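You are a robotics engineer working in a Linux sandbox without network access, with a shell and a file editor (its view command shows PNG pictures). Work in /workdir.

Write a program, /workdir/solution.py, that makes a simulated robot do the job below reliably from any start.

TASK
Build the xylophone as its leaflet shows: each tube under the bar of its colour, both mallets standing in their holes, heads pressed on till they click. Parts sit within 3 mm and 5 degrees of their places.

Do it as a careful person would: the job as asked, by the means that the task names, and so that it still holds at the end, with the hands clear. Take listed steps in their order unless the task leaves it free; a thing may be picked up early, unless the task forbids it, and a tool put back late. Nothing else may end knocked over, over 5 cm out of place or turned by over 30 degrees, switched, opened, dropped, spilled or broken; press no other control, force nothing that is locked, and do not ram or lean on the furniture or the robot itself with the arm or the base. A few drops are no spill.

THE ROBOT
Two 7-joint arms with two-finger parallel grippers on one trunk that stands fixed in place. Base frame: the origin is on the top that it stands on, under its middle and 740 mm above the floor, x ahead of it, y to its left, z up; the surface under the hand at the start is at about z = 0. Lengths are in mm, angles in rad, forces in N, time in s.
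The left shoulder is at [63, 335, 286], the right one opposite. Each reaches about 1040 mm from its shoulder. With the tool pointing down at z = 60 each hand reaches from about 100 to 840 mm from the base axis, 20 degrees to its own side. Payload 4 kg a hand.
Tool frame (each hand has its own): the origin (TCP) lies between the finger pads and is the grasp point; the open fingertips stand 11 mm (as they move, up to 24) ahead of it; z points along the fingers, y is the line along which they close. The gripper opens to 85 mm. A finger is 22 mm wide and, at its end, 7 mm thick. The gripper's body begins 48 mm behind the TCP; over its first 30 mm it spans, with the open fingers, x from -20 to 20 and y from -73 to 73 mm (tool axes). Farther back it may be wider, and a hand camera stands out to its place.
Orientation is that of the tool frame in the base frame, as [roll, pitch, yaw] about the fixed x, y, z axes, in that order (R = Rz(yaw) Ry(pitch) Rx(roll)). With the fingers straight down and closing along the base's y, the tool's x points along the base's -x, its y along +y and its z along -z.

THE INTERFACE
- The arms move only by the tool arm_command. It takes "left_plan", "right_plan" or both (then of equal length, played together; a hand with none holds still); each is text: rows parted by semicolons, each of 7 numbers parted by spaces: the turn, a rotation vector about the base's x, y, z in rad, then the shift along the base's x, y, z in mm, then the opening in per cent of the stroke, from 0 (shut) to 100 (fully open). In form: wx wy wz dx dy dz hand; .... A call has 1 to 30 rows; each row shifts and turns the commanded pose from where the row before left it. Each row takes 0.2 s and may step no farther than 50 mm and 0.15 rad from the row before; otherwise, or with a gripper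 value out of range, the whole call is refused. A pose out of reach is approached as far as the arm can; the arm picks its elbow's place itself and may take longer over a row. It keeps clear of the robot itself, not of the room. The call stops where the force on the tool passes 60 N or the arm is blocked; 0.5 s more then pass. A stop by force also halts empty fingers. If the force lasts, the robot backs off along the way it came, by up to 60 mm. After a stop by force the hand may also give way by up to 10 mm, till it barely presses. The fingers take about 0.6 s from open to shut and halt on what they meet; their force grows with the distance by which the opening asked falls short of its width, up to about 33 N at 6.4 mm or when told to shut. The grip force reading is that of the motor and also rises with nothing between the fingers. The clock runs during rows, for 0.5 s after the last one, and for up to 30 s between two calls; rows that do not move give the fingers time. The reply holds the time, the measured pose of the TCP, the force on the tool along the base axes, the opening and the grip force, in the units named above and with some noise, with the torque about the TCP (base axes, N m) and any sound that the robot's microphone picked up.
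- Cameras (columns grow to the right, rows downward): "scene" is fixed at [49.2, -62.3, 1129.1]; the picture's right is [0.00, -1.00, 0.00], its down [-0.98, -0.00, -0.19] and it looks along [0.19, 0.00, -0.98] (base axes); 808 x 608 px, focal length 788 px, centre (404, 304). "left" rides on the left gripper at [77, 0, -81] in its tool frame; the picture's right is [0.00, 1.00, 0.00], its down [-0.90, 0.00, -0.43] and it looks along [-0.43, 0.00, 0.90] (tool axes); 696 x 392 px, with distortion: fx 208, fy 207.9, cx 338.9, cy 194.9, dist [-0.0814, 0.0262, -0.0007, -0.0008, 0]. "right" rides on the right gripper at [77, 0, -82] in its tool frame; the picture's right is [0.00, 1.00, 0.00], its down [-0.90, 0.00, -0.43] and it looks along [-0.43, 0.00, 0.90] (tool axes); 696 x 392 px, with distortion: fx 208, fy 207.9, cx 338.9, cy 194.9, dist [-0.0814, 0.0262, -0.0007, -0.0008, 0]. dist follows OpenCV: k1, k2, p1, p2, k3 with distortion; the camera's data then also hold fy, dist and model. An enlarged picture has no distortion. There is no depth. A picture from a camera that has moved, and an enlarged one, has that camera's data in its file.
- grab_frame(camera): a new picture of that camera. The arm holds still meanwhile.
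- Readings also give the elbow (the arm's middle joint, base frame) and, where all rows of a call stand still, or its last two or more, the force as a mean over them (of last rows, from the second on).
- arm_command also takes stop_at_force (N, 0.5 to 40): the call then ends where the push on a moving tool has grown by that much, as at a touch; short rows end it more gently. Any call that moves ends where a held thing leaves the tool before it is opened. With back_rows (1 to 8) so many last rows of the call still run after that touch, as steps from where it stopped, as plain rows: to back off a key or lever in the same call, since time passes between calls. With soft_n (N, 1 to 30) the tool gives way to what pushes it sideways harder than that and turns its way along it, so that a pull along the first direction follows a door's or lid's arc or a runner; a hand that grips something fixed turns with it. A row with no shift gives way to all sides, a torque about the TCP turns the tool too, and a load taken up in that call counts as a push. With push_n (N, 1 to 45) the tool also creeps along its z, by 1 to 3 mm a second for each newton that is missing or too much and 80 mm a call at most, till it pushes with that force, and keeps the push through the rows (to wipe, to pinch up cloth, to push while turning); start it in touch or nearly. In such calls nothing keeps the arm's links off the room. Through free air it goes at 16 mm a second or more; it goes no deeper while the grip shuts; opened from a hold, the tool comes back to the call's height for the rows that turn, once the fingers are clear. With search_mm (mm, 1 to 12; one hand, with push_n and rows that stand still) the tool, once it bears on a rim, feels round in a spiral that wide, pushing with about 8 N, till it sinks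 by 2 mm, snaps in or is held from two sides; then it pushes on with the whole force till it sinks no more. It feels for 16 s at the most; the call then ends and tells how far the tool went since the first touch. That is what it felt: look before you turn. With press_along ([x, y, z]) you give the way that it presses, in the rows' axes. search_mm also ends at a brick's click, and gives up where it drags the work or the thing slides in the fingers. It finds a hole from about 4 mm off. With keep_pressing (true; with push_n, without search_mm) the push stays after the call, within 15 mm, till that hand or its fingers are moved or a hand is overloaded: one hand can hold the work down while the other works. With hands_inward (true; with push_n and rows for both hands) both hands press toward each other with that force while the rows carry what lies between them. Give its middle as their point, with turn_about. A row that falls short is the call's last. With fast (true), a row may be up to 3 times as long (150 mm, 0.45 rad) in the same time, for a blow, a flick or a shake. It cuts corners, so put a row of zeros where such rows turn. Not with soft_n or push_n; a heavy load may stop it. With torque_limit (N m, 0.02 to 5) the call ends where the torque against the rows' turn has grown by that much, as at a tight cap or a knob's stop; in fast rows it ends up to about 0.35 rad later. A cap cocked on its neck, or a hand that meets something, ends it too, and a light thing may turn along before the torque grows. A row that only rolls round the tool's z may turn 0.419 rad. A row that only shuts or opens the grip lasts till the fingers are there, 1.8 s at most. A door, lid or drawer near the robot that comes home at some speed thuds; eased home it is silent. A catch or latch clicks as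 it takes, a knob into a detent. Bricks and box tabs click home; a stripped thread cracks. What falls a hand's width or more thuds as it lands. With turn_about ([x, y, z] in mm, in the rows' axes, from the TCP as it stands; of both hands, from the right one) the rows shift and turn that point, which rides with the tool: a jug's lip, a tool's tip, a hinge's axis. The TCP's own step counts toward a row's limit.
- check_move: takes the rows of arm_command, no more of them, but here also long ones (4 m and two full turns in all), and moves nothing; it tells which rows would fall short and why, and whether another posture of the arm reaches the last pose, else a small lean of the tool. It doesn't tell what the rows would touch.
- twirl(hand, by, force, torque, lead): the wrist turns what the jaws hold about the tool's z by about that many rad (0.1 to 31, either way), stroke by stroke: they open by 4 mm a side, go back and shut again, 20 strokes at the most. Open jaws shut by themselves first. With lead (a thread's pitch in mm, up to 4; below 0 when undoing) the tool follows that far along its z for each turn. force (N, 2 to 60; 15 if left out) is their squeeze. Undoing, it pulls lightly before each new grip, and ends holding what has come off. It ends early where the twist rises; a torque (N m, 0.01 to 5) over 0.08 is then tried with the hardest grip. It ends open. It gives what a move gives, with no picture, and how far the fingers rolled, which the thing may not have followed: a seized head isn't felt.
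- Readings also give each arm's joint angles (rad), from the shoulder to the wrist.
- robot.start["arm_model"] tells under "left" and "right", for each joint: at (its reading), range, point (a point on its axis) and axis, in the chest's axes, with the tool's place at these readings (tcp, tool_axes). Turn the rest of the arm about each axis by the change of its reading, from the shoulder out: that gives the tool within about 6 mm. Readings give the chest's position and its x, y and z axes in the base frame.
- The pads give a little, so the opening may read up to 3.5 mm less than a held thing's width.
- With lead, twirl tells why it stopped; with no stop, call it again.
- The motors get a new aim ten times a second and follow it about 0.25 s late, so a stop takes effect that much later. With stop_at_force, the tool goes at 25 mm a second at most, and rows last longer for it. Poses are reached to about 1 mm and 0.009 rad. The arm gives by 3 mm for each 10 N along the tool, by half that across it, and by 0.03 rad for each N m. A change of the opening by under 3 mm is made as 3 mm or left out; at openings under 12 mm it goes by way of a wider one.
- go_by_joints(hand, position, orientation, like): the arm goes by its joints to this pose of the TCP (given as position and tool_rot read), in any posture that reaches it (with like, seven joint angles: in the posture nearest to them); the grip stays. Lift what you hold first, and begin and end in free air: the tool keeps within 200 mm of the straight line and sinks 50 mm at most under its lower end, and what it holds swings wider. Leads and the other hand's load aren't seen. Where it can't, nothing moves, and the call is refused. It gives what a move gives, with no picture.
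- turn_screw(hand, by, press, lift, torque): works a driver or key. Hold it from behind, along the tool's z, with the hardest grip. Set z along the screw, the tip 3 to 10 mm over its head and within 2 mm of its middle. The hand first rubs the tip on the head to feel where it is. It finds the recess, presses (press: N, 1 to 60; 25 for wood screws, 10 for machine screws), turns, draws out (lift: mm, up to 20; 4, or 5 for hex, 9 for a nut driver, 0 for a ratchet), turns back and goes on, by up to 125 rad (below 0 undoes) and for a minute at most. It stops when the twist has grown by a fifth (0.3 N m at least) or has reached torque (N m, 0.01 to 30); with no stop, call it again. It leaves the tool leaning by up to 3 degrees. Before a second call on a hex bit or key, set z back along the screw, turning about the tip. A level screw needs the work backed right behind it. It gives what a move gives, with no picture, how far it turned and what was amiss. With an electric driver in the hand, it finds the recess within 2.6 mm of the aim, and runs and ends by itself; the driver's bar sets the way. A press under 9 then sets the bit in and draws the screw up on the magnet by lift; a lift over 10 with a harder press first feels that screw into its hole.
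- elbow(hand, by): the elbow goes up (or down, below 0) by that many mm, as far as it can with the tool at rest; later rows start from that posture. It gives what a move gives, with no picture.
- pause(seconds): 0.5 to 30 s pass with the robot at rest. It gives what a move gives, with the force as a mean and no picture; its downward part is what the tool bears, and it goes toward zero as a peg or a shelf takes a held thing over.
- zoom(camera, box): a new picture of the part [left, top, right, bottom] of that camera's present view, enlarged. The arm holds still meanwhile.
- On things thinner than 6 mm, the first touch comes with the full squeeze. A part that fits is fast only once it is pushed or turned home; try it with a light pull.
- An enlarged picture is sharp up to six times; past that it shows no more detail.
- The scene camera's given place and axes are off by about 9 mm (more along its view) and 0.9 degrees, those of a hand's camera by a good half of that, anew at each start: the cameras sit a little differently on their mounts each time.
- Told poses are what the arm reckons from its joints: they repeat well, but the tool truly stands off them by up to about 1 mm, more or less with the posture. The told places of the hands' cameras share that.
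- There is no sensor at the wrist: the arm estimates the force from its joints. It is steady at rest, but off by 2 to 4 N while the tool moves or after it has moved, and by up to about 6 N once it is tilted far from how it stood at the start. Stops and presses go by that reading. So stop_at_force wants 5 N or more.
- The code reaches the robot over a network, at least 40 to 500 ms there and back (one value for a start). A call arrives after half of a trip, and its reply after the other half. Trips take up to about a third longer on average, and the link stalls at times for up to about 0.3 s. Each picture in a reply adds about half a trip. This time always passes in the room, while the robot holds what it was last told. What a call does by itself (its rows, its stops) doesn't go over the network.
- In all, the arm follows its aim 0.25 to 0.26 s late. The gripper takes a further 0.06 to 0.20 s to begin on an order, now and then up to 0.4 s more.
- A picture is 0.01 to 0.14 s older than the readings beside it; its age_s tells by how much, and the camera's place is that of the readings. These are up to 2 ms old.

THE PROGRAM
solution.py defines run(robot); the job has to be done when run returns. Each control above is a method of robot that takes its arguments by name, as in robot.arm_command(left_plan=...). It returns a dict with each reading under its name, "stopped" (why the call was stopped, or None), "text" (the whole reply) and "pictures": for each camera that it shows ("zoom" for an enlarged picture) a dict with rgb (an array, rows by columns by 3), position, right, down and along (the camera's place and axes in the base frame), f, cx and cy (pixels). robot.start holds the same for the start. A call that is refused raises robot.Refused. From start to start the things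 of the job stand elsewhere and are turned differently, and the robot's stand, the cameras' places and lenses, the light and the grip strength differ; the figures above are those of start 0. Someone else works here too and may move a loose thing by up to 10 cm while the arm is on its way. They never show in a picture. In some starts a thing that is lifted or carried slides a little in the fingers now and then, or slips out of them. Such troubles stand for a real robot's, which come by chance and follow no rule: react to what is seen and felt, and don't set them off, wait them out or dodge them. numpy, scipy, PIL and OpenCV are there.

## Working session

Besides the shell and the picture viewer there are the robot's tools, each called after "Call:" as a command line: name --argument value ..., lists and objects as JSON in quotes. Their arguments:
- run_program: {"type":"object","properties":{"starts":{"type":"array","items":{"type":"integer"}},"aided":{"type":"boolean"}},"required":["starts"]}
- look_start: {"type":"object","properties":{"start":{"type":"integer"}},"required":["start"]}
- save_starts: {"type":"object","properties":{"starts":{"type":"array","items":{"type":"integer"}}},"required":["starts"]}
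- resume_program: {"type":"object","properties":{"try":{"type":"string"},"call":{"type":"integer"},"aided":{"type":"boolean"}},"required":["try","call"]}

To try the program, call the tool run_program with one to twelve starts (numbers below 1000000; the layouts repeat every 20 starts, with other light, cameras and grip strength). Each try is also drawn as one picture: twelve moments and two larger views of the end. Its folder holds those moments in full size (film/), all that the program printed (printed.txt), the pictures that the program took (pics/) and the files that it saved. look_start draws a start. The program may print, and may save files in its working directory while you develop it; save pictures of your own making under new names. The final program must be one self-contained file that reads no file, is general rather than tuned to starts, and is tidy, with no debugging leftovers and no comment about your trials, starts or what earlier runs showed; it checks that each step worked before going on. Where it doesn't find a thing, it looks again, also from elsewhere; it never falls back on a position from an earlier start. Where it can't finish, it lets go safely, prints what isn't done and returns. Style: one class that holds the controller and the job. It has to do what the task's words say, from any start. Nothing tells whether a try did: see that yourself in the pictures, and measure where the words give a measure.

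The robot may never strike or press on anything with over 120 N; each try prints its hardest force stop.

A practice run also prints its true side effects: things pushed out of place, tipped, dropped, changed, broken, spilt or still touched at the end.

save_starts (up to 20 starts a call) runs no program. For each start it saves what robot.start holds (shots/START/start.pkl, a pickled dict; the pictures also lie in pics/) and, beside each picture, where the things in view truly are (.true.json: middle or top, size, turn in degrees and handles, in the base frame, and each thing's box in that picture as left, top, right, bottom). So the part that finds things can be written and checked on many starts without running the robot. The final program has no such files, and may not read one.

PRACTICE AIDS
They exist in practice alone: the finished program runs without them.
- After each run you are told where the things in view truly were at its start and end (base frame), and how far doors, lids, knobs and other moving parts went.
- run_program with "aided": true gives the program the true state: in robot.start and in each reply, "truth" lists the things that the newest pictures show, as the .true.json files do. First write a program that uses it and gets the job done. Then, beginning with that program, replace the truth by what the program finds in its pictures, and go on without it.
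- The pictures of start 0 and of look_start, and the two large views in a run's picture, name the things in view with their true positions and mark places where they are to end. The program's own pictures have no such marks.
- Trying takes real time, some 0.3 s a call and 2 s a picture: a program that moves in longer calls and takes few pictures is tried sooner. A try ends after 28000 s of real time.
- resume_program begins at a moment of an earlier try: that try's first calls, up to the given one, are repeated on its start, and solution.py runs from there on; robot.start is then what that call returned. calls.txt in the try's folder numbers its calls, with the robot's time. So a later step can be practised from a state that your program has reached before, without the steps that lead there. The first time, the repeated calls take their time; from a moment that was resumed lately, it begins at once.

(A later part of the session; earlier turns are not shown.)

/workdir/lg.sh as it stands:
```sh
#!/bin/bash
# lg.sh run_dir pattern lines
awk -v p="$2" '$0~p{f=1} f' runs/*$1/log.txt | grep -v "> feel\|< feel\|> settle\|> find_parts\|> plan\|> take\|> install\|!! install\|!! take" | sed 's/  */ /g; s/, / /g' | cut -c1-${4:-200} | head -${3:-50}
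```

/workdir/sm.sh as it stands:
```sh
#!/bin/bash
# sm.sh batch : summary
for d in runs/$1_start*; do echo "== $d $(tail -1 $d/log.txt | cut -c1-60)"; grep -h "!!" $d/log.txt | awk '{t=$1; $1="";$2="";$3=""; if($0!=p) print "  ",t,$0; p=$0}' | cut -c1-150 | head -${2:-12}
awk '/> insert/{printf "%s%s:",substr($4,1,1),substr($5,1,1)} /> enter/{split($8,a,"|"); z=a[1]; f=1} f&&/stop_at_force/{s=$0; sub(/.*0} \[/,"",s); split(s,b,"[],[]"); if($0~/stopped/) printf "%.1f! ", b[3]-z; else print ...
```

Call:
run_program --starts '[139,131,134,122,136,147,130,135]' --aided true

```text
start 139: the program ran to its end; ended at 661 s after 452 calls; force stops 0; side effects: xylo head1 is still touched; picture: runs/013_start139/film.png
truly, at the start (base frame, mm): red resonator tube middle [347.0, -208.0, 37.0], turned 143.0 degrees; red-dot bar middle [377.0, 293.0, 6.0], turned -92.0 degrees; orange resonator tube middle [219.0, 57.0, 33.0], turned 89.0 degrees; orange-dot bar middle [494.0, 86.0, 6.0], turned 10.0 degrees; yellow resonator tube middle [194.0, -271.0, 29.0], turned 144.0 degrees; yellow-dot bar middle [418.0, 417.0, 6.0], turned -86.0 degrees; green resonator tube middle [285.0, -279.0, 24.0], turned -34.0 degrees; green-dot bar middle [214.0, 181.0, 6.0], turned 70.0 degrees; blue resonator tube middle [157.0, -117.0, 21.0], turned -37.0 degrees; blue-dot bar middle [406.0, 354.0, 6.0], turned -80.0 degrees; mallet stick middle [461.0, -294.0, 19.0], turned -108.0 degrees; mallet stick middle [446.0, -340.0, 19.0], turned -108.0 degrees; mallet head middle [421.0, -221.0, 12.0], turned 159.0 degrees; mallet head middle [265.0, -344.0, 12.0], turned 165.0 degrees; stick rest middle [453.0, -317.0, 10.0], turned -108.0 degrees; xylophone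 frame middle [378.0, -10.0, 57.0], turned -90.0 degrees
truly, at the end (base frame, mm): red resonator tube middle [378.0, 96.0, 51.0], turned 135.0 degrees; red-dot bar middle [379.0, 96.0, 100.0], turned -90.0 degrees; orange resonator tube middle [379.0, 54.0, 55.0], turned 75.0 degrees; orange-dot bar middle [379.0, 54.0, 100.0], turned -90.0 degrees; yellow resonator tube middle [379.0, 11.0, 59.0], turned 166.0 degrees; yellow-dot bar middle [379.0, 12.0, 100.0], turned -90.0 degrees; green resonator tube middle [378.0, -31.0, 64.0], turned -17.0 degrees; green-dot bar middle [377.0, -30.0, 100.0], turned -90.0 degrees; blue resonator tube middle [379.0, -72.0, 67.0], turned 11.0 degrees; blue-dot bar middle [379.0, -73.0, 100.0], turned -90.0 degrees; mallet stick middle [410.0, -125.0, 116.0], turned 71.0 degrees; mallet stick middle [346.0, -125.0, 116.0], turned 153.0 degrees; mallet head middle [410.0, -125.0, 199.0], turned -111.0 degrees; mallet head middle [150.0, -651.0, 378.0], turned 98.0 degrees; yellow plug middle [223.0, 624.0, 6.0], turned 148.0 degrees; brown pizza-style box right front ear middle [127.0, -601.0, 2.0], turned to -0.0 degrees (shut 90.0, open 0.0)
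truly, parts that move: brown pizza-style box right front ear turns from 90 (shut) to 0 (open) degrees: -0 at the start, -0 to -0 on the way, -0 at the end; brown pizza-style box right side turns from 90 (shut) to 0 (open) degrees: 0 at the start, 0 to 0 on the way, 0 at the end; brown pizza-style box left front ear turns from 90 (shut) to 0 (open) degrees: -0 at the start, -0 to -0 on the way, -0 at the end; brown pizza-style box front wall turns from 90 (shut) to 0 (open) degrees: -0 at the start, -0 to -0 on the way, -0 at the end; brown pizza-style box wall top turns from 90 (shut) to 0 (open) degrees: -0 at the start, -0 to -0 on the way, -0 at the end; brown pizza-style box inner wall turns from 90 (shut) to 0 (open) degrees: -0 at the start, -0 to -0 on the way, -0 at the end
the orange bar is not seen between the fingers
the orange bar slipped out
the frame is not where it was
the frame is not in sight
the frame is not in sight
the frame is not in sight
the frame is not in sight
the frame is not in sight
the frame is not in sight
the frame is not in sight
Not done: mallet head

start 131: the program ran to its end; ended at 562 s after 389 calls; force stops 0; side effects: none; picture: runs/013_start131/film.png
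truly, at the start (base frame, mm): red resonator tube middle [416.0, -562.0, 37.0], turned 70.0 degrees; red-dot bar middle [433.0, -58.0, 6.0], turned -92.0 degrees; orange resonator tube middle [224.0, -474.0, 33.0], turned 17.0 degrees; orange-dot bar middle [331.0, -183.0, 6.0], turned -86.0 degrees; yellow resonator tube middle [145.0, -550.0, 29.0], turned 117.0 degrees; yellow-dot bar middle [295.0, 65.0, 6.0], turned -89.0 degrees; green resonator tube middle [244.0, -704.0, 24.0], turned 77.0 degrees; green-dot bar middle [342.0, -107.0, 6.0], turned -92.0 degrees; blue resonator tube middle [506.0, -722.0, 21.0], turned -171.0 degrees; blue-dot bar middle [354.0, 7.0, 6.0], turned -86.0 degrees; mallet stick middle [369.0, -669.0, 19.0], turned -89.0 degrees; mallet stick middle [370.0, -718.0, 19.0], turned -89.0 degrees; mallet head middle [294.0, -545.0, 12.0], turned 176.0 degrees; mallet head middle [343.0, -580.0, 12.0], turned 131.0 degrees; stick rest middle [370.0, -693.0, 10.0], turned -89.0 degrees; brown pizza-style box inner wall middle [195.0, -891.0, 2.0], turned to -0.0 degrees (shut 90.0, open 0.0)
truly, at the end (base frame, mm): red resonator tube middle [328.0, -255.0, 51.0], turned 162.0 degrees; red-dot bar middle [329.0, -255.0, 100.0], turned -90.0 degrees; orange resonator tube middle [329.0, -296.0, 55.0], turned 45.0 degrees; orange-dot bar middle [329.0, -298.0, 100.0], turned -90.0 degrees; yellow resonator tube middle [328.0, -339.0, 59.0], turned 120.0 degrees; yellow-dot bar middle [329.0, -339.0, 100.0], turned -90.0 degrees; green resonator tube middle [329.0, -381.0, 64.0], turned 90.0 degrees; green-dot bar middle [328.0, -381.0, 100.0], turned -90.0 degrees; blue resonator tube middle [328.0, -423.0, 67.0], turned -143.0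 degrees; blue-dot bar middle [329.0, -423.0, 100.0], turned -90.0 degrees; mallet stick middle [361.0, -475.0, 116.0], turned 45.0 degrees; mallet stick middle [297.0, -475.0, 116.0], turned 4.0 degrees; mallet head middle [297.0, -476.0, 199.0], turned -95.0 degrees; mallet head middle [361.0, -475.0, 199.0], turned 102.0 degrees
truly, parts that move: brown pizza-style box inner wall turns from 90 (shut) to 0 (open) degrees: -0 at the start, -0 to -0 on the way, -0 at the end; brown pizza-style box left front ear turns from 90 (shut) to 0 (open) degrees: -0 at the start, -0 to -0 on the way, -0 at the end
the yellow tube is not where it was
the blue bar slipped out
Done.

start 134: the program ran to its end; ended at 746 s after 517 calls; force stops 0; side effects: none; picture: runs/013_start134/film.png
truly, at the start (base frame, mm): red resonator tube middle [436.0, -755.0, 37.0], turned -68.0 degrees; red-dot bar middle [246.0, -170.0, 6.0], turned 89.0 degrees; orange resonator tube middle [369.0, -719.0, 33.0], turned 77.0 degrees; orange-dot bar middle [252.0, -277.0, 6.0], turned -94.0 degrees; yellow resonator tube middle [75.0, -511.0, 29.0], turned 173.0 degrees; yellow-dot bar middle [322.0, -44.0, 6.0], turned -90.0 degrees; green resonator tube middle [-4.0, -602.0, 24.0], turned 108.0 degrees; green-dot bar middle [269.0, -219.0, 6.0], turned -91.0 degrees; blue resonator tube middle [113.0, -561.0, 21.0], turned -96.0 degrees; blue-dot bar middle [135.0, -87.0, 6.0], turned 103.0 degrees; mallet stick middle [213.0, -752.0, 19.0], turned -119.0 degrees; mallet stick middle [190.0, -795.0, 19.0], turned -119.0 degrees; mallet head middle [333.0, -820.0, 12.0], turned -154.0 degrees; mallet head middle [310.0, -673.0, 12.0], turned 2.0 degrees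; stick rest middle [201.0, -774.0, 10.0], turned -119.0 degrees; blue patch lead middle [332.0, 79.0, 3.0]
truly, at the end (base frame, mm): red resonator tube middle [227.0, -355.0, 51.0], turned 100.0 degrees; red-dot bar middle [229.0, -355.0, 100.0], turned 90.0 degrees; orange resonator tube middle [228.0, -397.0, 55.0], turned 63.0 degrees; orange-dot bar middle [229.0, -398.0, 100.0], turned -90.0 degrees; yellow resonator tube middle [228.0, -439.0, 59.0], turned -70.0 degrees; yellow-dot bar middle [229.0, -438.0, 100.0], turned -90.0 degrees; green-dot bar middle [228.0, -481.0, 100.0], turned -91.0 degrees; blue resonator tube middle [228.0, -523.0, 67.0], turned -90.0 degrees; blue-dot bar middle [227.0, -523.0, 100.0], turned 90.0 degrees; mallet stick middle [259.0, -575.0, 116.0], turned 73.0 degrees; mallet stick middle [196.0, -575.0, 116.0], turned 18.0 degrees; mallet head middle [260.0, -575.0, 199.0], turned -139.0 degrees; mallet head middle [196.0, -575.0, 201.0], turned 107.0 degrees; xylophone frame middle [228.0, -460.0, 57.0], turned -90.0 degrees; stick rest middle [201.0, -774.0, 10.0], turned -119.0 degrees
truly, parts that move: brown pizza-style box inner wall turns from 90 (shut) to 0 (open) degrees: -0 at the start, -0 to -0 on the way, -0 at the end; brown pizza-style box left front ear turns from 90 (shut) to 0 (open) degrees: -0 at the start, -0 to -0 on the way, -0 at the end
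there is no grip on the red bar
the fingers touched something beside the green bar
the red bar slipped out
the left hand did not get there
the mallet stick is not where it was
the left hand did not get there
Done.

start 122: the program ran to its end; ended at 671 s after 443 calls; force stops 0; side effects: xylo head0 is still touched; picture: runs/013_start122/film.png
truly, at the start (base frame, mm): red resonator tube middle [211.0, -265.0, 37.0], turned -58.0 degrees; red-dot bar middle [337.0, 283.0, 6.0], turned -81.0 degrees; orange resonator tube middle [240.0, -34.0, 33.0], turned 11.0 degrees; orange-dot bar middle [151.0, 26.0, 6.0], turned 156.0 degrees; yellow resonator tube middle [318.0, -237.0, 29.0], turned 141.0 degrees; yellow-dot bar middle [439.0, 428.0, 6.0], turned -100.0 degrees; green resonator tube middle [422.0, -221.0, 24.0], turned 175.0 degrees; green-dot bar middle [381.0, 205.0, 6.0], turned 96.0 degrees; blue resonator tube middle [477.0, 109.0, 21.0], turned -98.0 degrees; blue-dot bar middle [540.0, 280.0, 6.0], turned 100.0 degrees; mallet stick middle [346.0, -335.0, 19.0], turned -58.0 degrees; mallet stick middle [371.0, -376.0, 19.0], turned -59.0 degrees; mallet head middle [213.0, -112.0, 12.0], turned -29.0 degrees; mallet head middle [277.0, 101.0, 12.0], turned 4.0 degrees; xylophone leaflet middle [631.0, -18.0, 133.0], turned -90.0 degrees; xylophone frame middle [378.0, -10.0, 57.0], turned -90.0 degrees
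truly, at the end (base frame, mm): red resonator tube middle [378.0, 95.0, 51.0], turned -46.0 degrees; red-dot bar middle [378.0, 94.0, 100.0], turned -90.0 degrees; orange resonator tube middle [378.0, 53.0, 55.0], turned 15.0 degrees; orange-dot bar middle [378.0, 52.0, 100.0], turned -90.0 degrees; yellow resonator tube middle [377.0, 10.0, 59.0], turned 137.0 degrees; yellow-dot bar middle [377.0, 10.0, 100.0], turned -90.0 degrees; green resonator tube middle [378.0, -31.0, 64.0], turned 171.0 degrees; green-dot bar middle [379.0, -32.0, 100.0], turned 90.0 degrees; blue resonator tube middle [378.0, -73.0, 67.0], turned -132.0 degrees; blue-dot bar middle [377.0, -72.0, 100.0], turned -90.0 degrees; mallet stick middle [347.0, -125.0, 116.0], turned 179.0 degrees; mallet stick middle [410.0, -125.0, 116.0], turned 154.0 degrees; mallet head middle [150.0, -649.0, 378.0], turned -151.0 degrees; mallet head middle [277.0, 101.0, 12.0], turned 4.0 degrees; brown pizza-style box right front ear middle [127.0, -601.0, 2.0], turned to -0.0 degrees (shut 90.0, open 0.0); yellow plug middle [223.0, 624.0, 6.0], turned 148.0 degrees
truly, parts that move: brown pizza-style box right front ear turns from 90 (shut) to 0 (open) degrees: -0 at the start, -0 to -0 on the way, -0 at the end; brown pizza-style box right side turns from 90 (shut) to 0 (open) degrees: 0 at the start, 0 to 0 on the way, 0 at the end; brown pizza-style box left front ear turns from 90 (shut) to 0 (open) degrees: -0 at the start, -0 to -0 on the way, -0 at the end; brown pizza-style box front wall turns from 90 (shut) to 0 (open) degrees: -0 at the start, -0 to -0 on the way, -0 at the end; brown pizza-style box wall top turns from 90 (shut) to 0 (open) degrees: -0 at the start, -0 to -0 on the way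, -0 at the end; brown pizza-style box inner wall turns from 90 (shut) to 0 (open) degrees: -0 at the start, -0 to -0 on the way, -0 at the end
the mallet head is not where it was
the blue bar slipped out
the frame is not where it was
the frame is not where it was
the frame is not where it was
the frame is not where it was
the frame is not where it was
the frame is not where it was
the frame is not where it was
the frame is not in sight
Not done: mallet head mallet head

start 136: the program ran to its end; ended at 798 s after 449 calls; force stops 0; side effects: xylo head1 is still touched; picture: runs/013_start136/film.png
truly, at the start (base frame, mm): red resonator tube middle [197.0, -358.0, 37.0], turned 76.0 degrees; red-dot bar middle [425.0, -67.0, 6.0], turned -92.0 degrees; orange resonator tube middle [491.0, -586.0, 33.0], turned 61.0 degrees; orange-dot bar middle [376.0, -168.0, 6.0], turned -94.0 degrees; yellow resonator tube middle [487.0, -400.0, 29.0], turned 156.0 degrees; yellow-dot bar middle [488.0, 63.0, 6.0], turned -82.0 degrees; green resonator tube middle [157.0, -706.0, 24.0], turned -9.0 degrees; green-dot bar middle [398.0, -117.0, 6.0], turned -91.0 degrees; blue resonator tube middle [198.0, -559.0, 21.0], turned 158.0 degrees; blue-dot bar middle [294.0, 11.0, 6.0], turned -73.0 degrees; mallet stick middle [400.0, -672.0, 19.0], turned -93.0 degrees; mallet stick middle [397.0, -720.0, 19.0], turned -93.0 degrees; mallet head middle [402.0, -552.0, 12.0], turned 178.0 degrees; mallet head middle [266.0, -411.0, 12.0], turned -9.0 degrees; xylophone frame middle [378.0, -360.0, 57.0], turned -90.0 degrees; blue patch lead middle [482.0, 179.0, 3.0]
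truly, at the end (base frame, mm): red resonator tube middle [378.0, -255.0, 51.0], turned -148.0 degrees; red-dot bar middle [379.0, -254.0, 100.0], turned -90.0 degrees; orange resonator tube middle [378.0, -297.0, 55.0], turned 152.0 degrees; orange-dot bar middle [379.0, -297.0, 100.0], turned -90.0 degrees; yellow resonator tube middle [379.0, -339.0, 59.0], turned 109.0 degrees; yellow-dot bar middle [378.0, -338.0, 100.0], turned -90.0 degrees; green-dot bar middle [379.0, -380.0, 100.0], turned -90.0 degrees; blue resonator tube middle [378.0, -422.0, 67.0], turned -155.0 degrees; blue-dot bar middle [379.0, -423.0, 100.0], turned -90.0 degrees; mallet stick middle [411.0, -475.0, 116.0], turned 134.0 degrees; mallet stick middle [347.0, -475.0, 116.0], turned 4.0 degrees; mallet head middle [411.0, -475.0, 199.0], turned -152.0 degrees; mallet head middle [151.0, -654.0, 380.0], turned 28.0 degrees
truly, parts that move: brown pizza-style box inner wall turns from 90 (shut) to 0 (open) degrees: -0 at the start, -0 to -0 on the way, -0 at the end; brown pizza-style box wall top turns from 90 (shut) to 0 (open) degrees: -0 at the start, -0 to -0 on the way, -0 at the end; brown pizza-style box left front ear turns from 90 (shut) to 0 (open) degrees: -0 at the start, -0 to -0 on the way, -0 at the end
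the orange bar slipped out
the frame is not where it was
the frame is not in sight
the frame is not in sight
the frame is not in sight
the frame is not in sight
the frame is not in sight
the frame is not in sight
the frame is not in sight
Not done: mallet head

start 147: the program ran to its end; ended at 687 s after 381 calls; force stops 0; side effects: none; picture: runs/013_start147/film.png
truly, at the start (base frame, mm): red resonator tube middle [376.0, -258.0, 37.0], turned -170.0 degrees; red-dot bar middle [438.0, 239.0, 6.0], turned -90.0 degrees; orange resonator tube middle [193.0, -420.0, 33.0], turned -157.0 degrees; orange-dot bar middle [151.0, -65.0, 6.0], turned 127.0 degrees; yellow resonator tube middle [142.0, -205.0, 29.0], turned 12.0 degrees; yellow-dot bar middle [450.0, 364.0, 6.0], turned -92.0 degrees; green resonator tube middle [300.0, -272.0, 24.0], turned 161.0 degrees; green-dot bar middle [258.0, 127.0, 6.0], turned -73.0 degrees; blue resonator tube middle [576.0, -337.0, 21.0], turned 102.0 degrees; blue-dot bar middle [237.0, 261.0, 6.0], turned -90.0 degrees; mallet stick middle [339.0, -373.0, 19.0], turned -76.0 degrees; mallet stick middle [350.0, -420.0, 19.0], turned -77.0 degrees; mallet head middle [212.0, -192.0, 12.0], turned 59.0 degrees; mallet head middle [221.0, -291.0, 12.0], turned -43.0 degrees; stick rest middle [344.0, -396.0, 10.0], turned -76.0 degrees; xylophone leaflet middle [535.0, -77.0, 133.0], turned -84.0 degrees
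truly, at the end (base frame, mm): red resonator tube middle [328.0, 46.0, 51.0], turned -169.0 degrees; red-dot bar middle [329.0, 46.0, 100.0], turned -90.0 degrees; orange resonator tube middle [329.0, 3.0, 55.0], turned 42.0 degrees; orange-dot bar middle [329.0, 3.0, 100.0], turned -91.0 degrees; yellow resonator tube middle [329.0, -38.0, 59.0], turned 15.0 degrees; yellow-dot bar middle [329.0, -38.0, 100.0], turned -90.0 degrees; green resonator tube middle [328.0, -81.0, 64.0], turned 99.0 degrees; green-dot bar middle [329.0, -81.0, 100.0], turned -89.0 degrees; blue resonator tube middle [328.0, -123.0, 67.0], turned -151.0 degrees; blue-dot bar middle [329.0, -123.0, 100.0], turned -90.0 degrees; mallet stick middle [361.0, -175.0, 116.0], turned 162.0 degrees; mallet stick middle [296.0, -174.0, 116.0], turned 150.0 degrees; mallet head middle [296.0, -175.0, 199.0], turned 134.0 degrees; mallet head middle [361.0, -175.0, 199.0], turned -27.0 degrees; brown pizza-style box front wall middle [195.0, -650.0, 2.0], turned to -0.0 degrees (shut 90.0, open 0.0); brown pizza-style box wall top middle [195.0, -620.0, 2.0], turned to -0.0 degrees (shut 90.0, open 0.0)
truly, parts that move: brown pizza-style box front wall turns from 90 (shut) to 0 (open) degrees: -0 at the start, -0 to -0 on the way, -0 at the end; brown pizza-style box wall top turns from 90 (shut) to 0 (open) degrees: -0 at the start, -0 to -0 on the way, -0 at the end; brown pizza-style box left front ear turns from 90 (shut) to 0 (open) degrees: -0 at the start, -0 to -0 on the way, -0 at the end; brown pizza-style box inner wall turns from 90 (shut) to 0 (open) degrees: -0 at the start, -0 to -0 on the way, -0 at the end
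Done.

start 130: the program ran to its end; ended at 566 s after 393 calls; force stops 0; side effects: none; picture: runs/013_start130/film.png
truly, at the start (base frame, mm): red resonator tube middle [551.0, -389.0, 37.0], turned -80.0 degrees; red-dot bar middle [398.0, 287.0, 6.0], turned -93.0 degrees; orange resonator tube middle [453.0, -203.0, 33.0], turned 138.0 degrees; orange-dot bar middle [363.0, 178.0, 6.0], turned -84.0 degrees; yellow resonator tube middle [476.0, -117.0, 29.0], turned 105.0 degrees; yellow-dot bar middle [195.0, 255.0, 6.0], turned -107.0 degrees; green resonator tube middle [381.0, -194.0, 24.0], turned 165.0 degrees; green-dot bar middle [397.0, 232.0, 6.0], turned -91.0 degrees; blue resonator tube middle [312.0, -186.0, 21.0], turned 81.0 degrees; blue-dot bar middle [474.0, 385.0, 6.0], turned 83.0 degrees; mallet stick middle [408.0, -326.0, 19.0], turned -90.0 degrees; mallet stick middle [408.0, -374.0, 19.0], turned -90.0 degrees; mallet head middle [200.0, -53.0, 12.0], turned -30.0 degrees; mallet head middle [551.0, -269.0, 12.0], turned 163.0 degrees; xylophone frame middle [378.0, -10.0, 57.0], turned -90.0 degrees; stick rest middle [408.0, -350.0, 10.0], turned -90.0 degrees
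truly, at the end (base frame, mm): red resonator tube middle [377.0, 95.0, 51.0], turned -17.0 degrees; red-dot bar middle [378.0, 94.0, 100.0], turned -90.0 degrees; orange resonator tube middle [378.0, 53.0, 55.0], turned 136.0 degrees; orange-dot bar middle [379.0, 53.0, 100.0], turned -89.0 degrees; yellow resonator tube middle [378.0, 11.0, 59.0], turned 59.0 degrees; yellow-dot bar middle [379.0, 10.0, 100.0], turned -90.0 degrees; green resonator tube middle [377.0, -31.0, 64.0], turned 166.0 degrees; green-dot bar middle [378.0, -31.0, 100.0], turned -90.0 degrees; blue resonator tube middle [378.0, -73.0, 67.0], turned 128.0 degrees; blue-dot bar middle [379.0, -74.0, 100.0], turned 90.0 degrees; mallet stick middle [346.0, -125.0, 116.0], turned 177.0 degrees; mallet stick middle [411.0, -126.0, 116.0], turned 64.0 degrees; mallet head middle [411.0, -126.0, 201.0], turned -59.0 degrees; mallet head middle [346.0, -125.0, 199.0], turned 118.0 degrees; brown pizza-style box right front ear middle [127.0, -601.0, 2.0], turned to -0.0 degrees (shut 90.0, open 0.0); yellow plug middle [223.0, 624.0, 6.0], turned 148.0 degrees
truly, parts that move: brown pizza-style box right front ear turns from 90 (shut) to 0 (open) degrees: -0 at the start, -0 to -0 on the way, -0 at the end; brown pizza-style box right side turns from 90 (shut) to 0 (open) degrees: 0 at the start, 0 to 0 on the way, 0 at the end; brown pizza-style box left front ear turns from 90 (shut) to 0 (open) degrees: -0 at the start, -0 to -0 on the way, -0 at the end; brown pizza-style box front wall turns from 90 (shut) to 0 (open) degrees: -0 at the start, -0 to -0 on the way, -0 at the end; brown pizza-style box wall top turns from 90 (shut) to 0 (open) degrees: -0 at the start, -0 to -0 on the way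, -0 at the end
there is no room to set the yellow bar down
Done.

start 135: the program ran to its end; ended at 761 s after 443 calls; force stops 0; side effects: xylo head0 is still touched; picture: runs/013_start135/film.png
truly, at the start (base frame, mm): red resonator tube middle [485.0, -371.0, 37.0], turned -52.0 degrees; red-dot bar middle [349.0, 243.0, 6.0], turned -88.0 degrees; orange resonator tube middle [151.0, -329.0, 33.0], turned -93.0 degrees; orange-dot bar middle [349.0, 119.0, 6.0], turned -87.0 degrees; yellow resonator tube middle [328.0, -313.0, 29.0], turned -97.0 degrees; yellow-dot bar middle [331.0, 376.0, 6.0], turned 95.0 degrees; green resonator tube middle [212.0, -112.0, 24.0], turned 151.0 degrees; green-dot bar middle [277.0, 185.0, 6.0], turned -83.0 degrees; blue resonator tube middle [395.0, -270.0, 21.0], turned 176.0 degrees; blue-dot bar middle [322.0, 300.0, 6.0], turned -85.0 degrees; mallet stick middle [358.0, -375.0, 19.0], turned -86.0 degrees; mallet stick middle [361.0, -424.0, 19.0], turned -86.0 degrees; mallet head middle [233.0, -406.0, 12.0], turned -89.0 degrees; mallet head middle [132.0, -174.0, 12.0], turned 37.0 degrees; stick rest middle [359.0, -400.0, 10.0], turned -86.0 degrees; xylophone frame middle [328.0, -60.0, 57.0], turned -90.0 degrees
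truly, at the end (base frame, mm): red resonator tube middle [328.0, 45.0, 51.0], turned 10.0 degrees; red-dot bar middle [329.0, 45.0, 100.0], turned -90.0 degrees; orange resonator tube middle [328.0, 2.0, 55.0], turned -169.0 degrees; orange-dot bar middle [329.0, 3.0, 100.0], turned -90.0 degrees; yellow resonator tube middle [328.0, -39.0, 59.0], turned 71.0 degrees; yellow-dot bar middle [328.0, -39.0, 100.0], turned 90.0 degrees; green resonator tube middle [328.0, -81.0, 64.0], turned 121.0 degrees; green-dot bar middle [328.0, -81.0, 100.0], turned -90.0 degrees; blue resonator tube middle [328.0, -123.0, 67.0], turned -157.0 degrees; blue-dot bar middle [328.0, -123.0, 100.0], turned -91.0 degrees; mallet stick middle [296.0, -174.0, 116.0], turned 176.0 degrees; mallet stick middle [361.0, -175.0, 116.0], turned 139.0 degrees; mallet head middle [150.0, -651.0, 380.0], turned -136.0 degrees; mallet head middle [361.0, -175.0, 199.0], turned -68.0 degrees; brown pizza-style box front wall middle [195.0, -650.0, 2.0], turned to -0.0 degrees (shut 90.0, open 0.0); yellow plug middle [173.0, 574.0, 6.0], turned 148.0 degrees
truly, parts that move: brown pizza-style box front wall turns from 90 (shut) to 0 (open) degrees: -0 at the start, -0 to -0 on the way, -0 at the end; brown pizza-style box wall top turns from 90 (shut) to 0 (open) degrees: -0 at the start, -0 to -0 on the way, -0 at the end; brown pizza-style box left front ear turns from 90 (shut) to 0 (open) degrees: -0 at the start, -0 to -0 on the way, -0 at the end; brown pizza-style box inner wall turns from 90 (shut) to 0 (open) degrees: -0 at the start, -0 to -0 on the way, -0 at the end
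the frame is not where it was
the frame is not in sight
the frame is not in sight
the frame is not in sight
the frame is not in sight
the frame is not in sight
the frame is not in sight
the frame is not in sight
Not done: mallet head
```

```bash
cd /workdir; ./sm.sh 013 5; grep -h keys runs/013_start131/log.txt | cut -c1-400
```

```text
== runs/013_start122  670.8  end 793.9375040531158 74.352096021 126
   258.4    RuntimeError('the mallet head is not where it was')
   387.6    RuntimeError('the blue bar slipped out')
   534.9    RuntimeError('the frame is not where it was')
   663.7    RuntimeError('the frame is not in sight')
bt:. gt:. yt:. ot:. rt:. rb:. ob:. yb:. gb:. bb:. ms:. ms:-1.5! . mh:mh:mh:mh:mh:mh:mh:
== runs/013_start130  565.5  end 647.1056959629059 59.854455631 101
   331.1    RuntimeError('there is no room to set the yellow bar down')
bt:. gt:. yt:. ot:. rt:. rb:. ob:. yb:gb:. bb:. yb:. ms:. ms:. mh:. snap12 mh:. snap12 
== runs/013_start131  562.4  end 659.9404673576355 70.410220713 106
   176.6    RuntimeError('the yellow tube is not where it was')
   404.1    RuntimeError('the blue bar slipped out')
bt:. gt:. ot:. rt:. yt:. ob:. rb:. yb:. gb:. bb:. ms:. ms:. mh:. snap17 mh:. snap17 
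== runs/013_start134  745.6  end 842.4506464004517 108.908390627 138
   370.2    RuntimeError('there is no grip on the red bar')
   412.3    RuntimeError('the fingers touched something beside the green bar')
   456.0    RuntimeError('the red bar slipped out')
   529.6    RuntimeError('the left hand did not get there')
   549.6    RuntimeError('the mallet stick is not where it was')
bt:. gt:. yt:. ot:. rt:. ob:. yb:. bb:. gb:. rb:. ms:. ms:. mh:. snap12 mh:. snap12 
== runs/013_start135  761.0  end 866.871331691742 78.750652424 120
   627.8    RuntimeError('the frame is not where it was')
   644.1    RuntimeError('the frame is not in sight')
bt:. gt:. yt:. ot:. rt:. ob:. rb:. yb:-0.8! . gb:-0.5! . bb:-0.3! . ms:. ms:. mh:. snap17 mh:
== runs/013_start136  798.3  end 913.5044929981232 87.3811632 122
   351.9    RuntimeError('the orange bar slipped out')
   661.6    RuntimeError('the frame is not where it was')
   679.0    RuntimeError('the frame is not in sight')
bt:. gt:. yt:. ot:. rt:. rb:. ob:yb:. gb:. bb:. ob:. ms:. ms:. mh:. snap12 mh:
== runs/013_start139  660.7  end 798.5165531635284 75.020657981 125
   273.4    RuntimeError('the orange bar is not seen between the fingers')
   393.4    RuntimeError('the orange bar slipped out')
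   544.2    RuntimeError('the frame is not where it was')
   558.3    RuntimeError('the frame is not in sight')
bt:. gt:. yt:. ot:. rt:. rb:. ob:yb:. gb:. bb:. ob:. ms:. ms:. mh:. snap12 mh:
== runs/013_start147  687.1  end 750.0497107505798 59.654395333 98
bt:. gt:. yt:. ot:. rt:. rb:. ob:. yb:. gb:. bb:. ms:. ms:. mh:. snap17 mh:. snap12 
 517.6    keys {'stopped': "stopped in row 10 (right hand): the force on the tool changed by as much as was asked; the commanded pose now lies on the row's line, as far along as the tool got", 'clock': 520.1, 'heard': 'snap', 'stopped in row 10 (right hand)': "the force on the tool changed by as much as was asked; the commanded pose now lies on the row's line, as far along as the tool got", 'pictu
```

```bash
cd /workdir && for x in "122:blue bar" "131:blue bar" "136:orange bar" "134:red bar"; do r=${x%%:*}; echo "=== $r"; grep -m1 -B14 -A12 "slipped out" runs/013_start$r/log.txt | grep -v "> plan\|> find_p\|< find_p\|> let_go\|!! take" | sed 's/  */ /g; s/, / /g; s/ q [-0-9. ]*/ /' | cut -c1-170; done
```

```text
=== 122
 373.7 < plan {hand=left take={tool=<547.3 279.9 29.2|9 20> gap=48.00 cost=0.00} leave={tool=<371.0 -72.3 123.6|178 19> goal=<377.1 -72.5 94.4|0 57> drop=6 cost=2.56} cos
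 373.7 > travel <547.3 279.9 149.2|9 20>
 373.7 #258 arm l 12 [546.6 280.0 149.5] F [1.4 1.6 0.2] gap 85.3 
 378.9 < plan {hand=left take={tool=<544.7 280.1 29.2|9 19> gap=48.00 cost=0.00} leave={tool=<371.0 -72.3 123.6|178 19> goal=<377.1 -72.5 94.4|0 57> drop=6 cost=2.56} cos
 378.9 #260 arm l 6 [544.1 279.9 59.0] F [1.4 1.4 1.6] gap 48.2 
 382.0 fit confirm bar view72 at [539. 279.6 0. ] d [-0. 0. -0.] [0.3 0.5 0. ] agree 0.95 1.00
 382.0 #262 arm l 6 {'stop_at_force': 8.0} [544.9 280.8 28.6] F [1.7 0.7 1.9] gap 48.2 
 384.2 fit confirm bar view73 at [538.6 279.8 0. ] d [-0. 0. -0.001] [-0.5 0.2 0. ] agree 0.91 1.00
 384.2 #264 arm l 1 [545.1 280.8 29.1] F [1.6 0.8 2.0] gap 28.1 
 386.2 #265 arm l 4 [545.7 280.3 69.5] F [1.0 1.2 0.7] gap 0.0 stopped in row 4 (left hand): the held thing left the tool; the commanded pose is now the measured one
 387.6 > look_for blue bar
 387.6 #266 arm l 1 [545.6 280.2 69.2] F [1.0 1.2 0.8] gap 85.3 
 389.0 > travel <517.4 283.0 244.6|-6 0>
 389.0 #268 arm l 10 [516.5 283.6 244.5] F [1.0 0.8 0.0] gap 85.3 
 391.8 > choose [blue bar]
 391.8 < plan {hand=left take={tool=<544.1 281.2 29.2|14 20> gap=48.00 cost=0.01} leave={tool=<371.0 -72.3 123.6|178 19> goal=<377.1 -72.5 94.4|0 57> drop=6 cost=2.56} co
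 391.8 < choose blue bar
 391.8 > take blue bar
=== 131
 389.5 < plan {hand=right take={tool=<354.4 6.7 26.9|3 0> gap=48.00 cost=0.05} leave={tool=<328.3 -423.4 120.4|0 0> goal=<328.3 -423.4 93.6|0 57> drop=6 cost=2.38} cost=2
 389.5 > travel <354.4 6.7 146.9|3 0>
 389.5 #262 arm r 13 [355.5 6.8 146.5] F [1.0 0.6 1.0] gap 85.3 
 395.4 < plan {hand=right take={tool=<354.3 6.9 26.9|3 0> gap=48.00 cost=0.05} leave={tool=<328.3 -423.4 120.4|0 0> goal=<328.3 -423.4 93.6|0 57> drop=6 cost=2.38} cost=2
 395.4 #264 arm r 6 [354.2 6.9 56.7] F [1.6 1.1 0.6] gap 48.4 
 398.3 fit confirm bar view73 at [354.3 6.8 -0. ] d [ 0. -0. -0.001] [-0.1 -0.1 -0. ] agree 0.99 1.00
 398.3 #266 arm r 7 {'stop_at_force': 8.0} [354.4 6.8 26.7] F [1.1 0.4 0.5] gap 48.4 
 400.6 fit confirm bar view74 at [354.5 6.7 -0. ] d [ 0. -0. -0.001] [ 0.2 -0.1 -0. ] agree 0.99 1.00
 400.6 #268 arm r 1 [354.0 7.3 26.7] F [0.6 -0.3 -0.3] gap 28.1 
 402.7 #269 arm r 4 [354.7 7.3 66.7] F [0.9 0.6 -1.3] gap 0.0 stopped in row 4 (right hand): the held thing left the tool; the commanded pose is now the measured one
 404.1 > look_for blue bar
 404.1 #270 arm r 1 [354.6 7.3 66.3] F [1.1 0.6 -1.3] gap 85.3 
 405.7 > travel <336.1 -13.4 245.0|48 0>
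 405.7 #272 arm r 14 [335.6 -14.2 245.1] F [0.0 0.2 -0.5] gap 85.3 
 409.2 TRUE blue-dot bar [354.0 -6.0 6.0] -88.0 0
 409.2 > choose [blue bar]
 409.2 < plan {hand=right take={tool=<354.3 -6.9 26.9|2 0> gap=48.00 cost=0.05} leave={tool=<328.3 -423.4 120.4|0 0> goal=<328.3 -423.4 93.6|0 57> drop=6 cost=2.38} cost=
 409.2 < choose blue bar
 409.2 > take blue bar
=== 136
 341.2 < plan {hand=left take={tool=<297.8 -161.1 29.2|176 20> gap=40.00 cost=1.09} leave={tool=<301.1 -296.3 123.1|179 19> goal=<379.2 -296.6 93.9|0 57> drop=6 cost=2.80
 341.2 #192 arm l 6 [298.0 -161.1 59.5] F [-1.0 0.5 0.7] gap 39.5 
 344.2 fit confirm bar view52 at [ 376.2 -166.4 0.1] d [-0. -0. -0.] [ 0.4 -0.4 0. ] agree 0.99 1.00
 344.2 #194 arm l 8 {'stop_at_force': 8.0} [298.2 -161.3 29.6] F [0.0 -0.3 2.0] gap 39.5 
 347.0 fit confirm bar view53 at [ 376.1 -166.7 0.1] d [-0. -0. 0.] [-0.1 -0.3 0. ] agree 0.92 1.00
 347.0 #196 arm l 1 [298.2 -161.3 29.5] F [-0.1 -0.3 2.0] gap 28.0 
 348.7 #197 arm l 4 [298.0 -161.3 69.2] F [-2.3 0.5 -0.4] gap 28.0 
 350.2 < take {hand=left take={tool=<297.8 -161.1 29.2|176 20> gap=40.00 cost=1.09} leave={tool=<301.1 -296.3 123.1|179 19> goal=<379.2 -296.6 93.9|0 57> drop=6 cost=2.80
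 350.2 > insert orange bar
 350.2 > travel <301.1 -296.3 197.4|179 20>
 350.2 #199 arm l 9 [298.7 -193.7 170.7] F [-1.2 -0.3 1.3] gap 0.0 stopped in row 4 (left hand): the held thing left the tool; the commanded pose is now the measured one
 351.9 !! travel RuntimeError('the orange bar slipped out')
 351.9 !! insert RuntimeError('the orange bar slipped out')
 351.9 > look_for orange bar
 351.9 #200 arm l 1 [298.3 -194.0 170.6] F [-1.1 0.3 1.7] gap 84.7 
 353.6 > travel <287.8 -167.3 244.4|-65 0>
 353.6 #202 arm l 18 [287.4 -166.9 245.0] F [0.0 1.1 0.4] gap 84.7 
 358.3 TRUE orange-dot bar [360.0 -170.0 6.0] -92.0 0
 358.3 > choose [orange bar,yellow bar,green bar,blue bar]
 358.3 < plan {hand=right take={tool=<486.4 67.4 26.9|7 0> gap=48.00 cost=0.03} leave={tool=<379.1 -338.6 120.8|0 0> goal=<379.1 -338.6 93.9|0 57> drop=0 cost=0.01} cost=
 358.3 < choose yellow bar
=== 134
 443.7 < plan {hand=right take={tool=<252.0 -169.2 29.2|0 19> gap=35.00 cost=1.44} leave={tool=<234.0 -355.1 123.3|0 20> goal=<227.9 -355.2 94.1|0 57> drop=6 cost=2.43} c
 443.7 > travel <252.0 -169.2 149.2|0 19>
 443.7 #313 arm r 6 [252.2 -169.7 149.6] F [-1.7 -1.2 -0.7] gap 85.1 
 447.4 < plan {hand=right take={tool=<251.9 -169.8 29.2|0 19> gap=40.00 cost=1.84} leave={tool=<234.0 -355.1 123.3|0 20> goal=<227.9 -355.2 94.1|0 57> drop=6 cost=2.43} c
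 447.4 #315 arm r 6 [251.3 -169.6 58.7] F [-1.5 -1.5 -0.2] gap 40.0 
 451.4 fit confirm bar view87 at [ 244.8 -170. 0. ] d [-0. -0. -0.001] [-1. -0.3 -0. ] agree 0.86 1.00
 451.4 #317 arm r 7 {'stop_at_force': 8.0} [251.2 -170.3 28.7] F [0.0 -1.9 1.2] gap 40.0 
 453.5 fit confirm bar view88 at [ 244.2 -169.9 0. ] d [-0. -0. 0.] [-0.6 0. -0. ] agree 0.83 1.00
 453.5 #319 arm r 1 [251.0 -170.3 29.6] F [-0.4 -1.4 1.8] gap 27.9 
 454.6 #320 arm r 4 [251.0 -169.9 70.0] F [-1.1 -1.1 -2.0] gap 0.0 stopped in row 4 (right hand): the held thing left the tool; the commanded pose is now the measured one
 456.0 > look_for red bar
 456.0 #321 arm r 1 [251.0 -169.9 69.9] F [-1.2 -0.8 -2.0] gap 85.1 
 457.5 > travel <229.3 -187.5 244.8|39 0>
 457.5 #323 arm r 14 [229.5 -187.9 244.8] F [-0.8 -0.8 -1.7] gap 85.1 
 461.1 TRUE red-dot bar [247.0 -170.0 6.0] 87.0 0
 461.1 > choose [red bar,green bar]
 461.1 < plan {hand=right take={tool=<250.6 -219.6 28.4|0 40> gap=35.00 cost=2.41} leave={tool=<209.8 -481.2 122.4|0 40> goal=<228.3 -481.1 94.1|0 57> drop=6 cost=2.23} c
 461.1 < choose green bar
 461.1 > take green bar
```

```bash
cd /workdir && ./lg.sh 013_start139 "choose orange bar" 50 190 | sed 's/ q [-0-9. ]*/ /' | grep -v "< plan"; grep -B8 -A6 "slipped out" runs/013_start139/log.txt | sed 's/  */ /g; s/, / /g; s/ q [-0-9. ]*/ /' | cut -c1-170 | head -24
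```

```text
 254.7 < choose orange bar
 254.7 > travel <482.7 164.4 149.2|99 20>
 254.7 #184 arm l 19 [483.3 164.3 148.9] F [0.1 -0.1 0.0] gap 85.1 
 261.2 < find_parts [orange bar]
 261.2 #186 arm l 6 [480.7 164.1 58.8] F [0.6 -0.3 1.4] gap 48.5 
 263.6 fit confirm bar view51 at [494.2 86.6 -0.1] d [ 0. 0. -0.] [-0.2 -0.6 -0. ] agree 0.99 0.95
 263.6 #188 arm l 7 {'stop_at_force': 8.0} [481.1 163.1 28.6] F [0.4 1.3 0.9] gap 48.5 
 265.7 fit confirm bar view52 at [494.3 86.2 -0.1] d [ 0. -0. -0.] [ 0.1 -0.4 -0. ] agree 0.89 0.96
 265.7 #190 arm l 1 [481.1 163.2 28.8] F [0.5 1.4 0.9] gap 27.9 
 267.0 #191 arm l 4 [480.9 162.8 69.2] F [1.0 1.1 0.4] gap 27.9 
 268.4 < take {hand=left take={tool=<481.5 164.2 29.1|99 19> gap=48.00 cost=0.29} leave={tool=<457.6 54.4 123.3|0 20> goal=<379.5 54.7 94.1|0 57> drop=3 cost=1.88} cost=3.60 aside=False}
 268.4 > insert orange bar
 268.4 > travel <457.6 54.4 197.0|0 19>
 268.4 #193 arm l 22 [458.0 54.6 197.2] F [-0.9 0.1 0.1] gap 27.9 
 273.4 TRUE orange-dot bar [380.0 54.0 165.0] -90.0 7
 273.4 fit measure_grip bar view53 at [381.1 57.7 168. ] d [-0. 0. -0.017] [0. 1.3 0. ] agree 0.19 0.90
 273.4 fit measure_grip bar view53 at [379.6 57.4 165.5] d [ 0.002 -0.038 -0.017] [-1.5 0.9 -2.5] agree 0.21 0.89
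 273.4 !! insert RuntimeError('the orange bar is not seen between the fingers')
 273.4 > set_aside orange bar [<378.5 294.8 0.0|0 57>]
 273.4 > travel <456.6 292.5 73.9|-1 19>
 273.4 #196 arm l 11 [456.9 293.0 73.7] F [0.1 1.2 0.0] gap 27.9 
 276.4 #197 arm l 10 {'stop_at_force': 8.0} [456.9 292.5 29.1] F [-1.1 -0.6 1.6] gap 27.9 stopped in row 10 (left hand): 
 279.3 > let_go 40.00
 279.3 #198 arm l 1 [456.9 292.4 29.0] F [-0.7 -0.8 0.6] gap 40.1 
 280.2 #199 arm l 4 [457.0 293.1 53.8] F [-2.1 0.5 1.0] gap 40.1 
 281.6 #200 arm l 4 [456.7 293.1 124.0] F [-1.1 -0.4 0.5] gap 40.1 
 283.0 > choose [orange bar,yellow bar,green bar,blue bar]
 283.0 < choose yellow bar
 283.0 > travel <418.9 418.2 146.9|4 0>
 283.0 #202 arm l 7 [418.7 418.3 147.0] F [-0.5 0.7 1.4] gap 85.1 
 285.1 TRUE orange-dot bar [378.0 295.0 6.0] -92.0 0
 285.1 < find_parts [blue bar,yellow bar,orange bar]
 285.1 #204 arm l 6 [418.2 418.4 56.4] F [0.1 0.5 0.5] gap 40.5 
 287.3 fit confirm bar view55 at [418.1 418.3 -0. ] d [ 0. -0. -0.001] [-0.4 0.1 -0. ] agree 0.99 1.00
 287.3 #206 arm l 7 {'stop_at_force': 8.0} [418.7 419.0 26.4] F [0.1 0.9 1.4] gap 40.5 
 289.4 fit confirm bar view56 at [417.9 418.3 -0. ] d [ 0. -0. 0.] [-0.2 -0. -0. ] agree 0.97 0.95
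 289.4 #208 arm l 1 [418.5 418.7 26.5] F [0.0 0.8 1.8] gap 27.9 
 290.7 #209 arm l 4 [418.3 418.9 66.5] F [0.8 0.9 -0.7] gap 27.9 
 292.0 < take {hand=left take={tool=<418.5 418.2 26.9|4 0> gap=40.00 cost=0.30} leave={tool=<379.4 12.7 120.9|0 0> goal=<379.4 12.7 94.1|0 57> drop=0 cost=0.05} cost=0.35 aside=False}
 292.0 > insert yellow bar
 292.0 > travel <380.0 12.7 194.6|0 0>
 292.0 #211 arm l 15 [380.1 12.6 194.7] F [0.4 0.1 0.1] gap 27.9 
 295.7 TRUE yellow-dot bar [379.0 12.0 174.0] -90.0 0
 295.7 fit measure_grip bar view57 at [380.8 13.6 168.3] d [-0. 0. -0.] [-0. -0.6 0. ] agree 0.89 0.76
 295.7 fit measure_grip bar view57 at [379.9 13.6 168.1] d [-0. -0.005 -0.001] [-1. -0.6 -0.1] agree 0.95 0.76
 385.1 > plan orange bar
 385.1 < plan {hand=left take={tool=<385.0 295.7 29.2|-1 19> gap=48.00 cost=0.00} leave={tool=<385.9 54.6 123.4|0 20> goal=<379.8 54.6 94.2|0 57> drop=6 cost=2.25} cost=2
 385.1 #273 arm l 6 [385.6 295.8 59.2] F [-1.0 -0.3 0.9] gap 48.5 
 387.9 fit confirm bar view73 at [376.9 296. 0. ] d [-0. -0. -0.] [-2. 0.1 -0. ] agree 0.75 0.97
 387.9 #275 arm l 8 {'stop_at_force': 8.0} [383.1 295.8 29.0] F [-0.8 -0.8 0.5] gap 48.5 
 390.2 fit confirm bar view74 at [376. 296. 0.] d [-0. -0. -0.] [-0.8 -0. -0. ] agree 0.72 1.00
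 390.2 #277 arm l 1 [383.2 295.7 29.2] F [-0.7 -0.7 0.8] gap 27.9 
 392.0 #278 arm l 4 [383.1 295.6 69.1] F [-0.9 0.2 0.0] gap 0.0 stopped in row 4 (left hand): the held thing left the tool; the commanded pose is now the measured one
 393.4 !! take RuntimeError('the orange bar slipped out')
 393.4 > look_for orange bar
 393.4 #279 arm l 1 [383.1 295.6 68.9] F [-0.8 0.3 0.1] gap 85.1 
 394.8 > travel <356.2 299.5 244.4|-6 0>
 394.8 #281 arm l 10 [356.3 299.2 244.6] F [0.0 0.6 0.1] gap 85.1 
 397.4 TRUE orange-dot bar [378.0 298.0 6.0] -98.0 0
 397.4 > find_parts [view75]
```

```bash
cd /workdir && cat > t14.py <<'E'
import re,glob,sys
for d in sorted(glob.glob('runs/%s_start*'%sys.argv[1])):
    L=open(d+'/log.txt').read().split('\n');out=[]
    for i,l in enumerate(L):
        if '> insert' in l:
            name=l.split('insert ')[1];c,k=name.split();tn={'tube':c+' resonator','bar':c+'-dot','stick':'mallet stick','head':'mallet head'}[k]
            tr=None;fits=[]
            for n in L[i+1:i+40]:
                if 'TRUE '+tn in n and float(re.findall(r'\[(.*)\]',n)[0].split(',')[2])>120 and not fits: tr=n
                if 'measure_grip' in n: fits.append(n)
                if len(fits)>=2 or '> insert' in n: break
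            if tr and len(fits)==2:
                t=[float(x) for x in re.findall(r'\[(.*)\]',tr)[0].split(',')];tilt=tr.split()[-1]
                tv=[n for n in L[i:i+3] if 'travel' in n][0];tv=[float(x) for x in re.findall(r'<(\S+) (\S+) (\S+)\|',tv)[0]]
                dd=re.findall(r'd \[(.*?)\] \[(.*?)\] agree (\S+)',fits[1])[0];ag=re.findall(r'agree (\S+)',fits[0])[0]
                sh=sum(float(x)**2 for x in dd[1].split())**.5
                if int(tilt)>1 or sh>2 or abs(t[0]-tv[0])>25: out.append('%s%s off%d tilt%s shift%.1f ag%s/%s'%(c[0],k[0],abs(t[0]-tv[0]),tilt,sh,ag,dd[2]))
    print(d[-3:],'; '.join(out))
E
python t14.py 013; ./lg.sh 013_start130 "choose yellow bar" 22 190 | sed 's/ q [-0-9. ]*/ /'
```

```text
122 rt off0 tilt0 shift2.7 ag0.39/0.99; gb off34 tilt0 shift1.9 ag0.83/0.94; bb off8 tilt1 shift3.1 ag0.29/0.77; mh off4 tilt2 shift0.7 ag0.77/0.82; mh off3 tilt2 shift0.8 ag0.76/0.83; mh off5 tilt2 shift0.7 ag0.74/0.83; mh off5 tilt2 shift0.1 ag0.83/0.84
130 ob off82 tilt0 shift0.7 ag0.94/0.95; yb off36 tilt0 shift1.3 ag0.88/0.89
131 gt off3 tilt0 shift3.0 ag0.85/1.00; ob off78 tilt0 shift0.3 ag0.96/0.96; rb off31 tilt1 shift0.9 ag0.82/0.94
134 ob off71 tilt0 shift1.5 ag0.97/0.94; yb off3 tilt0 shift3.0 ag0.54/0.92
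135 ob off72 tilt0 shift0.3 ag0.98/0.97; rb off30 tilt0 shift1.1 ag0.72/0.85; yb off2 tilt0 shift3.4 ag0.52/0.93
136 rb off73 tilt0 shift0.7 ag0.94/0.92; ob off77 tilt0 shift1.8 ag0.76/0.89; ms off13 tilt1 shift3.2 ag0.67/0.76; ms off3 tilt0 shift2.1 ag0.80/0.81
139 rb off30 tilt0 shift0.8 ag0.89/0.93; ob off77 tilt7 shift3.1 ag0.19/0.21; bb off1 tilt1 shift4.2 ag0.69/0.95
147 ot off0 tilt1 shift2.1 ag0.49/0.97; ob off0 tilt0 shift3.4 ag0.40/0.91; gb off61 tilt0 shift1.8 ag0.89/0.96
 313.1 < choose yellow bar
 313.1 < plan {hand=right take={tool=<199.3 253.4 29.2|-17 20> gap=48.00 cost=0.18} leave={tool=<383.3 9.6 123.5|0 20> goal=<377.1 9.5 94.3|0 57> drop=6 cost=2.25} cost=2.83 aside=False}
 313.1 > travel <199.3 253.4 149.2|-17 20>
 313.1 #213 arm r 30 [198.6 253.5 148.9] F [-0.8 -0.5 -0.6] gap 85.1 
 322.8 TRUE yellow patch lead [243.0 530.0 3.0] None None
 322.8 < find_parts [yellow bar]
 322.8 < plan {hand=right take={tool=<201.0 252.4 29.2|-16 19> gap=48.00 cost=0.18} leave={tool=<383.3 9.6 123.5|0 20> goal=<377.1 9.5 94.3|0 57> drop=6 cost=2.25} cost=2.83 aside=False}
 322.8 #215 arm r 6 [201.4 251.8 59.2] F [-1.4 -1.1 -0.8] gap 48.4 
 325.6 fit confirm bar view57 at [194.3 254.2 -0. ] d [-0. -0. 0.] [-0.9 0.1 -0. ] agree 0.90 1.00
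 325.6 #217 arm r 8 {'stop_at_force': 8.0} [199.7 252.3 28.5] F [-1.1 -0.7 0.5] gap 48.4 
 327.9 fit confirm bar view58 at [194. 254.1 -0.1] d [-0. -0. 0.] [-0.3 -0. -0. ] agree 0.88 1.00
 327.9 #219 arm r 1 [199.8 252.3 28.7] F [-1.2 -0.7 0.9] gap 28.1 
 329.7 #220 arm r 4 [199.9 252.5 69.4] F [1.0 1.0 -1.2] gap 28.1 
 331.1 < take {hand=right take={tool=<201.0 252.4 29.2|-16 19> gap=48.00 cost=0.18} leave={tool=<383.3 9.6 123.5|0 20> goal=<377.1 9.5 94.3|0 57> drop=6 cost=2.25} cost=2.83 aside=False}
 331.1 > insert yellow bar
 331.1 !! insert RuntimeError('there is no room to set the yellow bar down')
 331.1 > set_aside yellow bar [<397.9 286.8 0.0|0 57>,<193.4 255.2 0.0|0 57>,<361.3 177.2 0.0|0 57>]
 331.1 > travel <199.3 253.4 73.8|-17 19>
 331.1 #222 arm r 7 [199.1 253.5 73.4] F [-0.3 -0.5 -0.4] gap 28.1 
 333.2 #223 arm r 10 {'stop_at_force': 8.0} [199.2 254.1 28.4] F [0.2 -2.4 5.7] gap 28.1 
 335.7 > let_go 40.00
 335.7 #224 arm r 1 [199.2 254.0 28.2] F [0.0 -0.3 0.3] gap 40.0 
```

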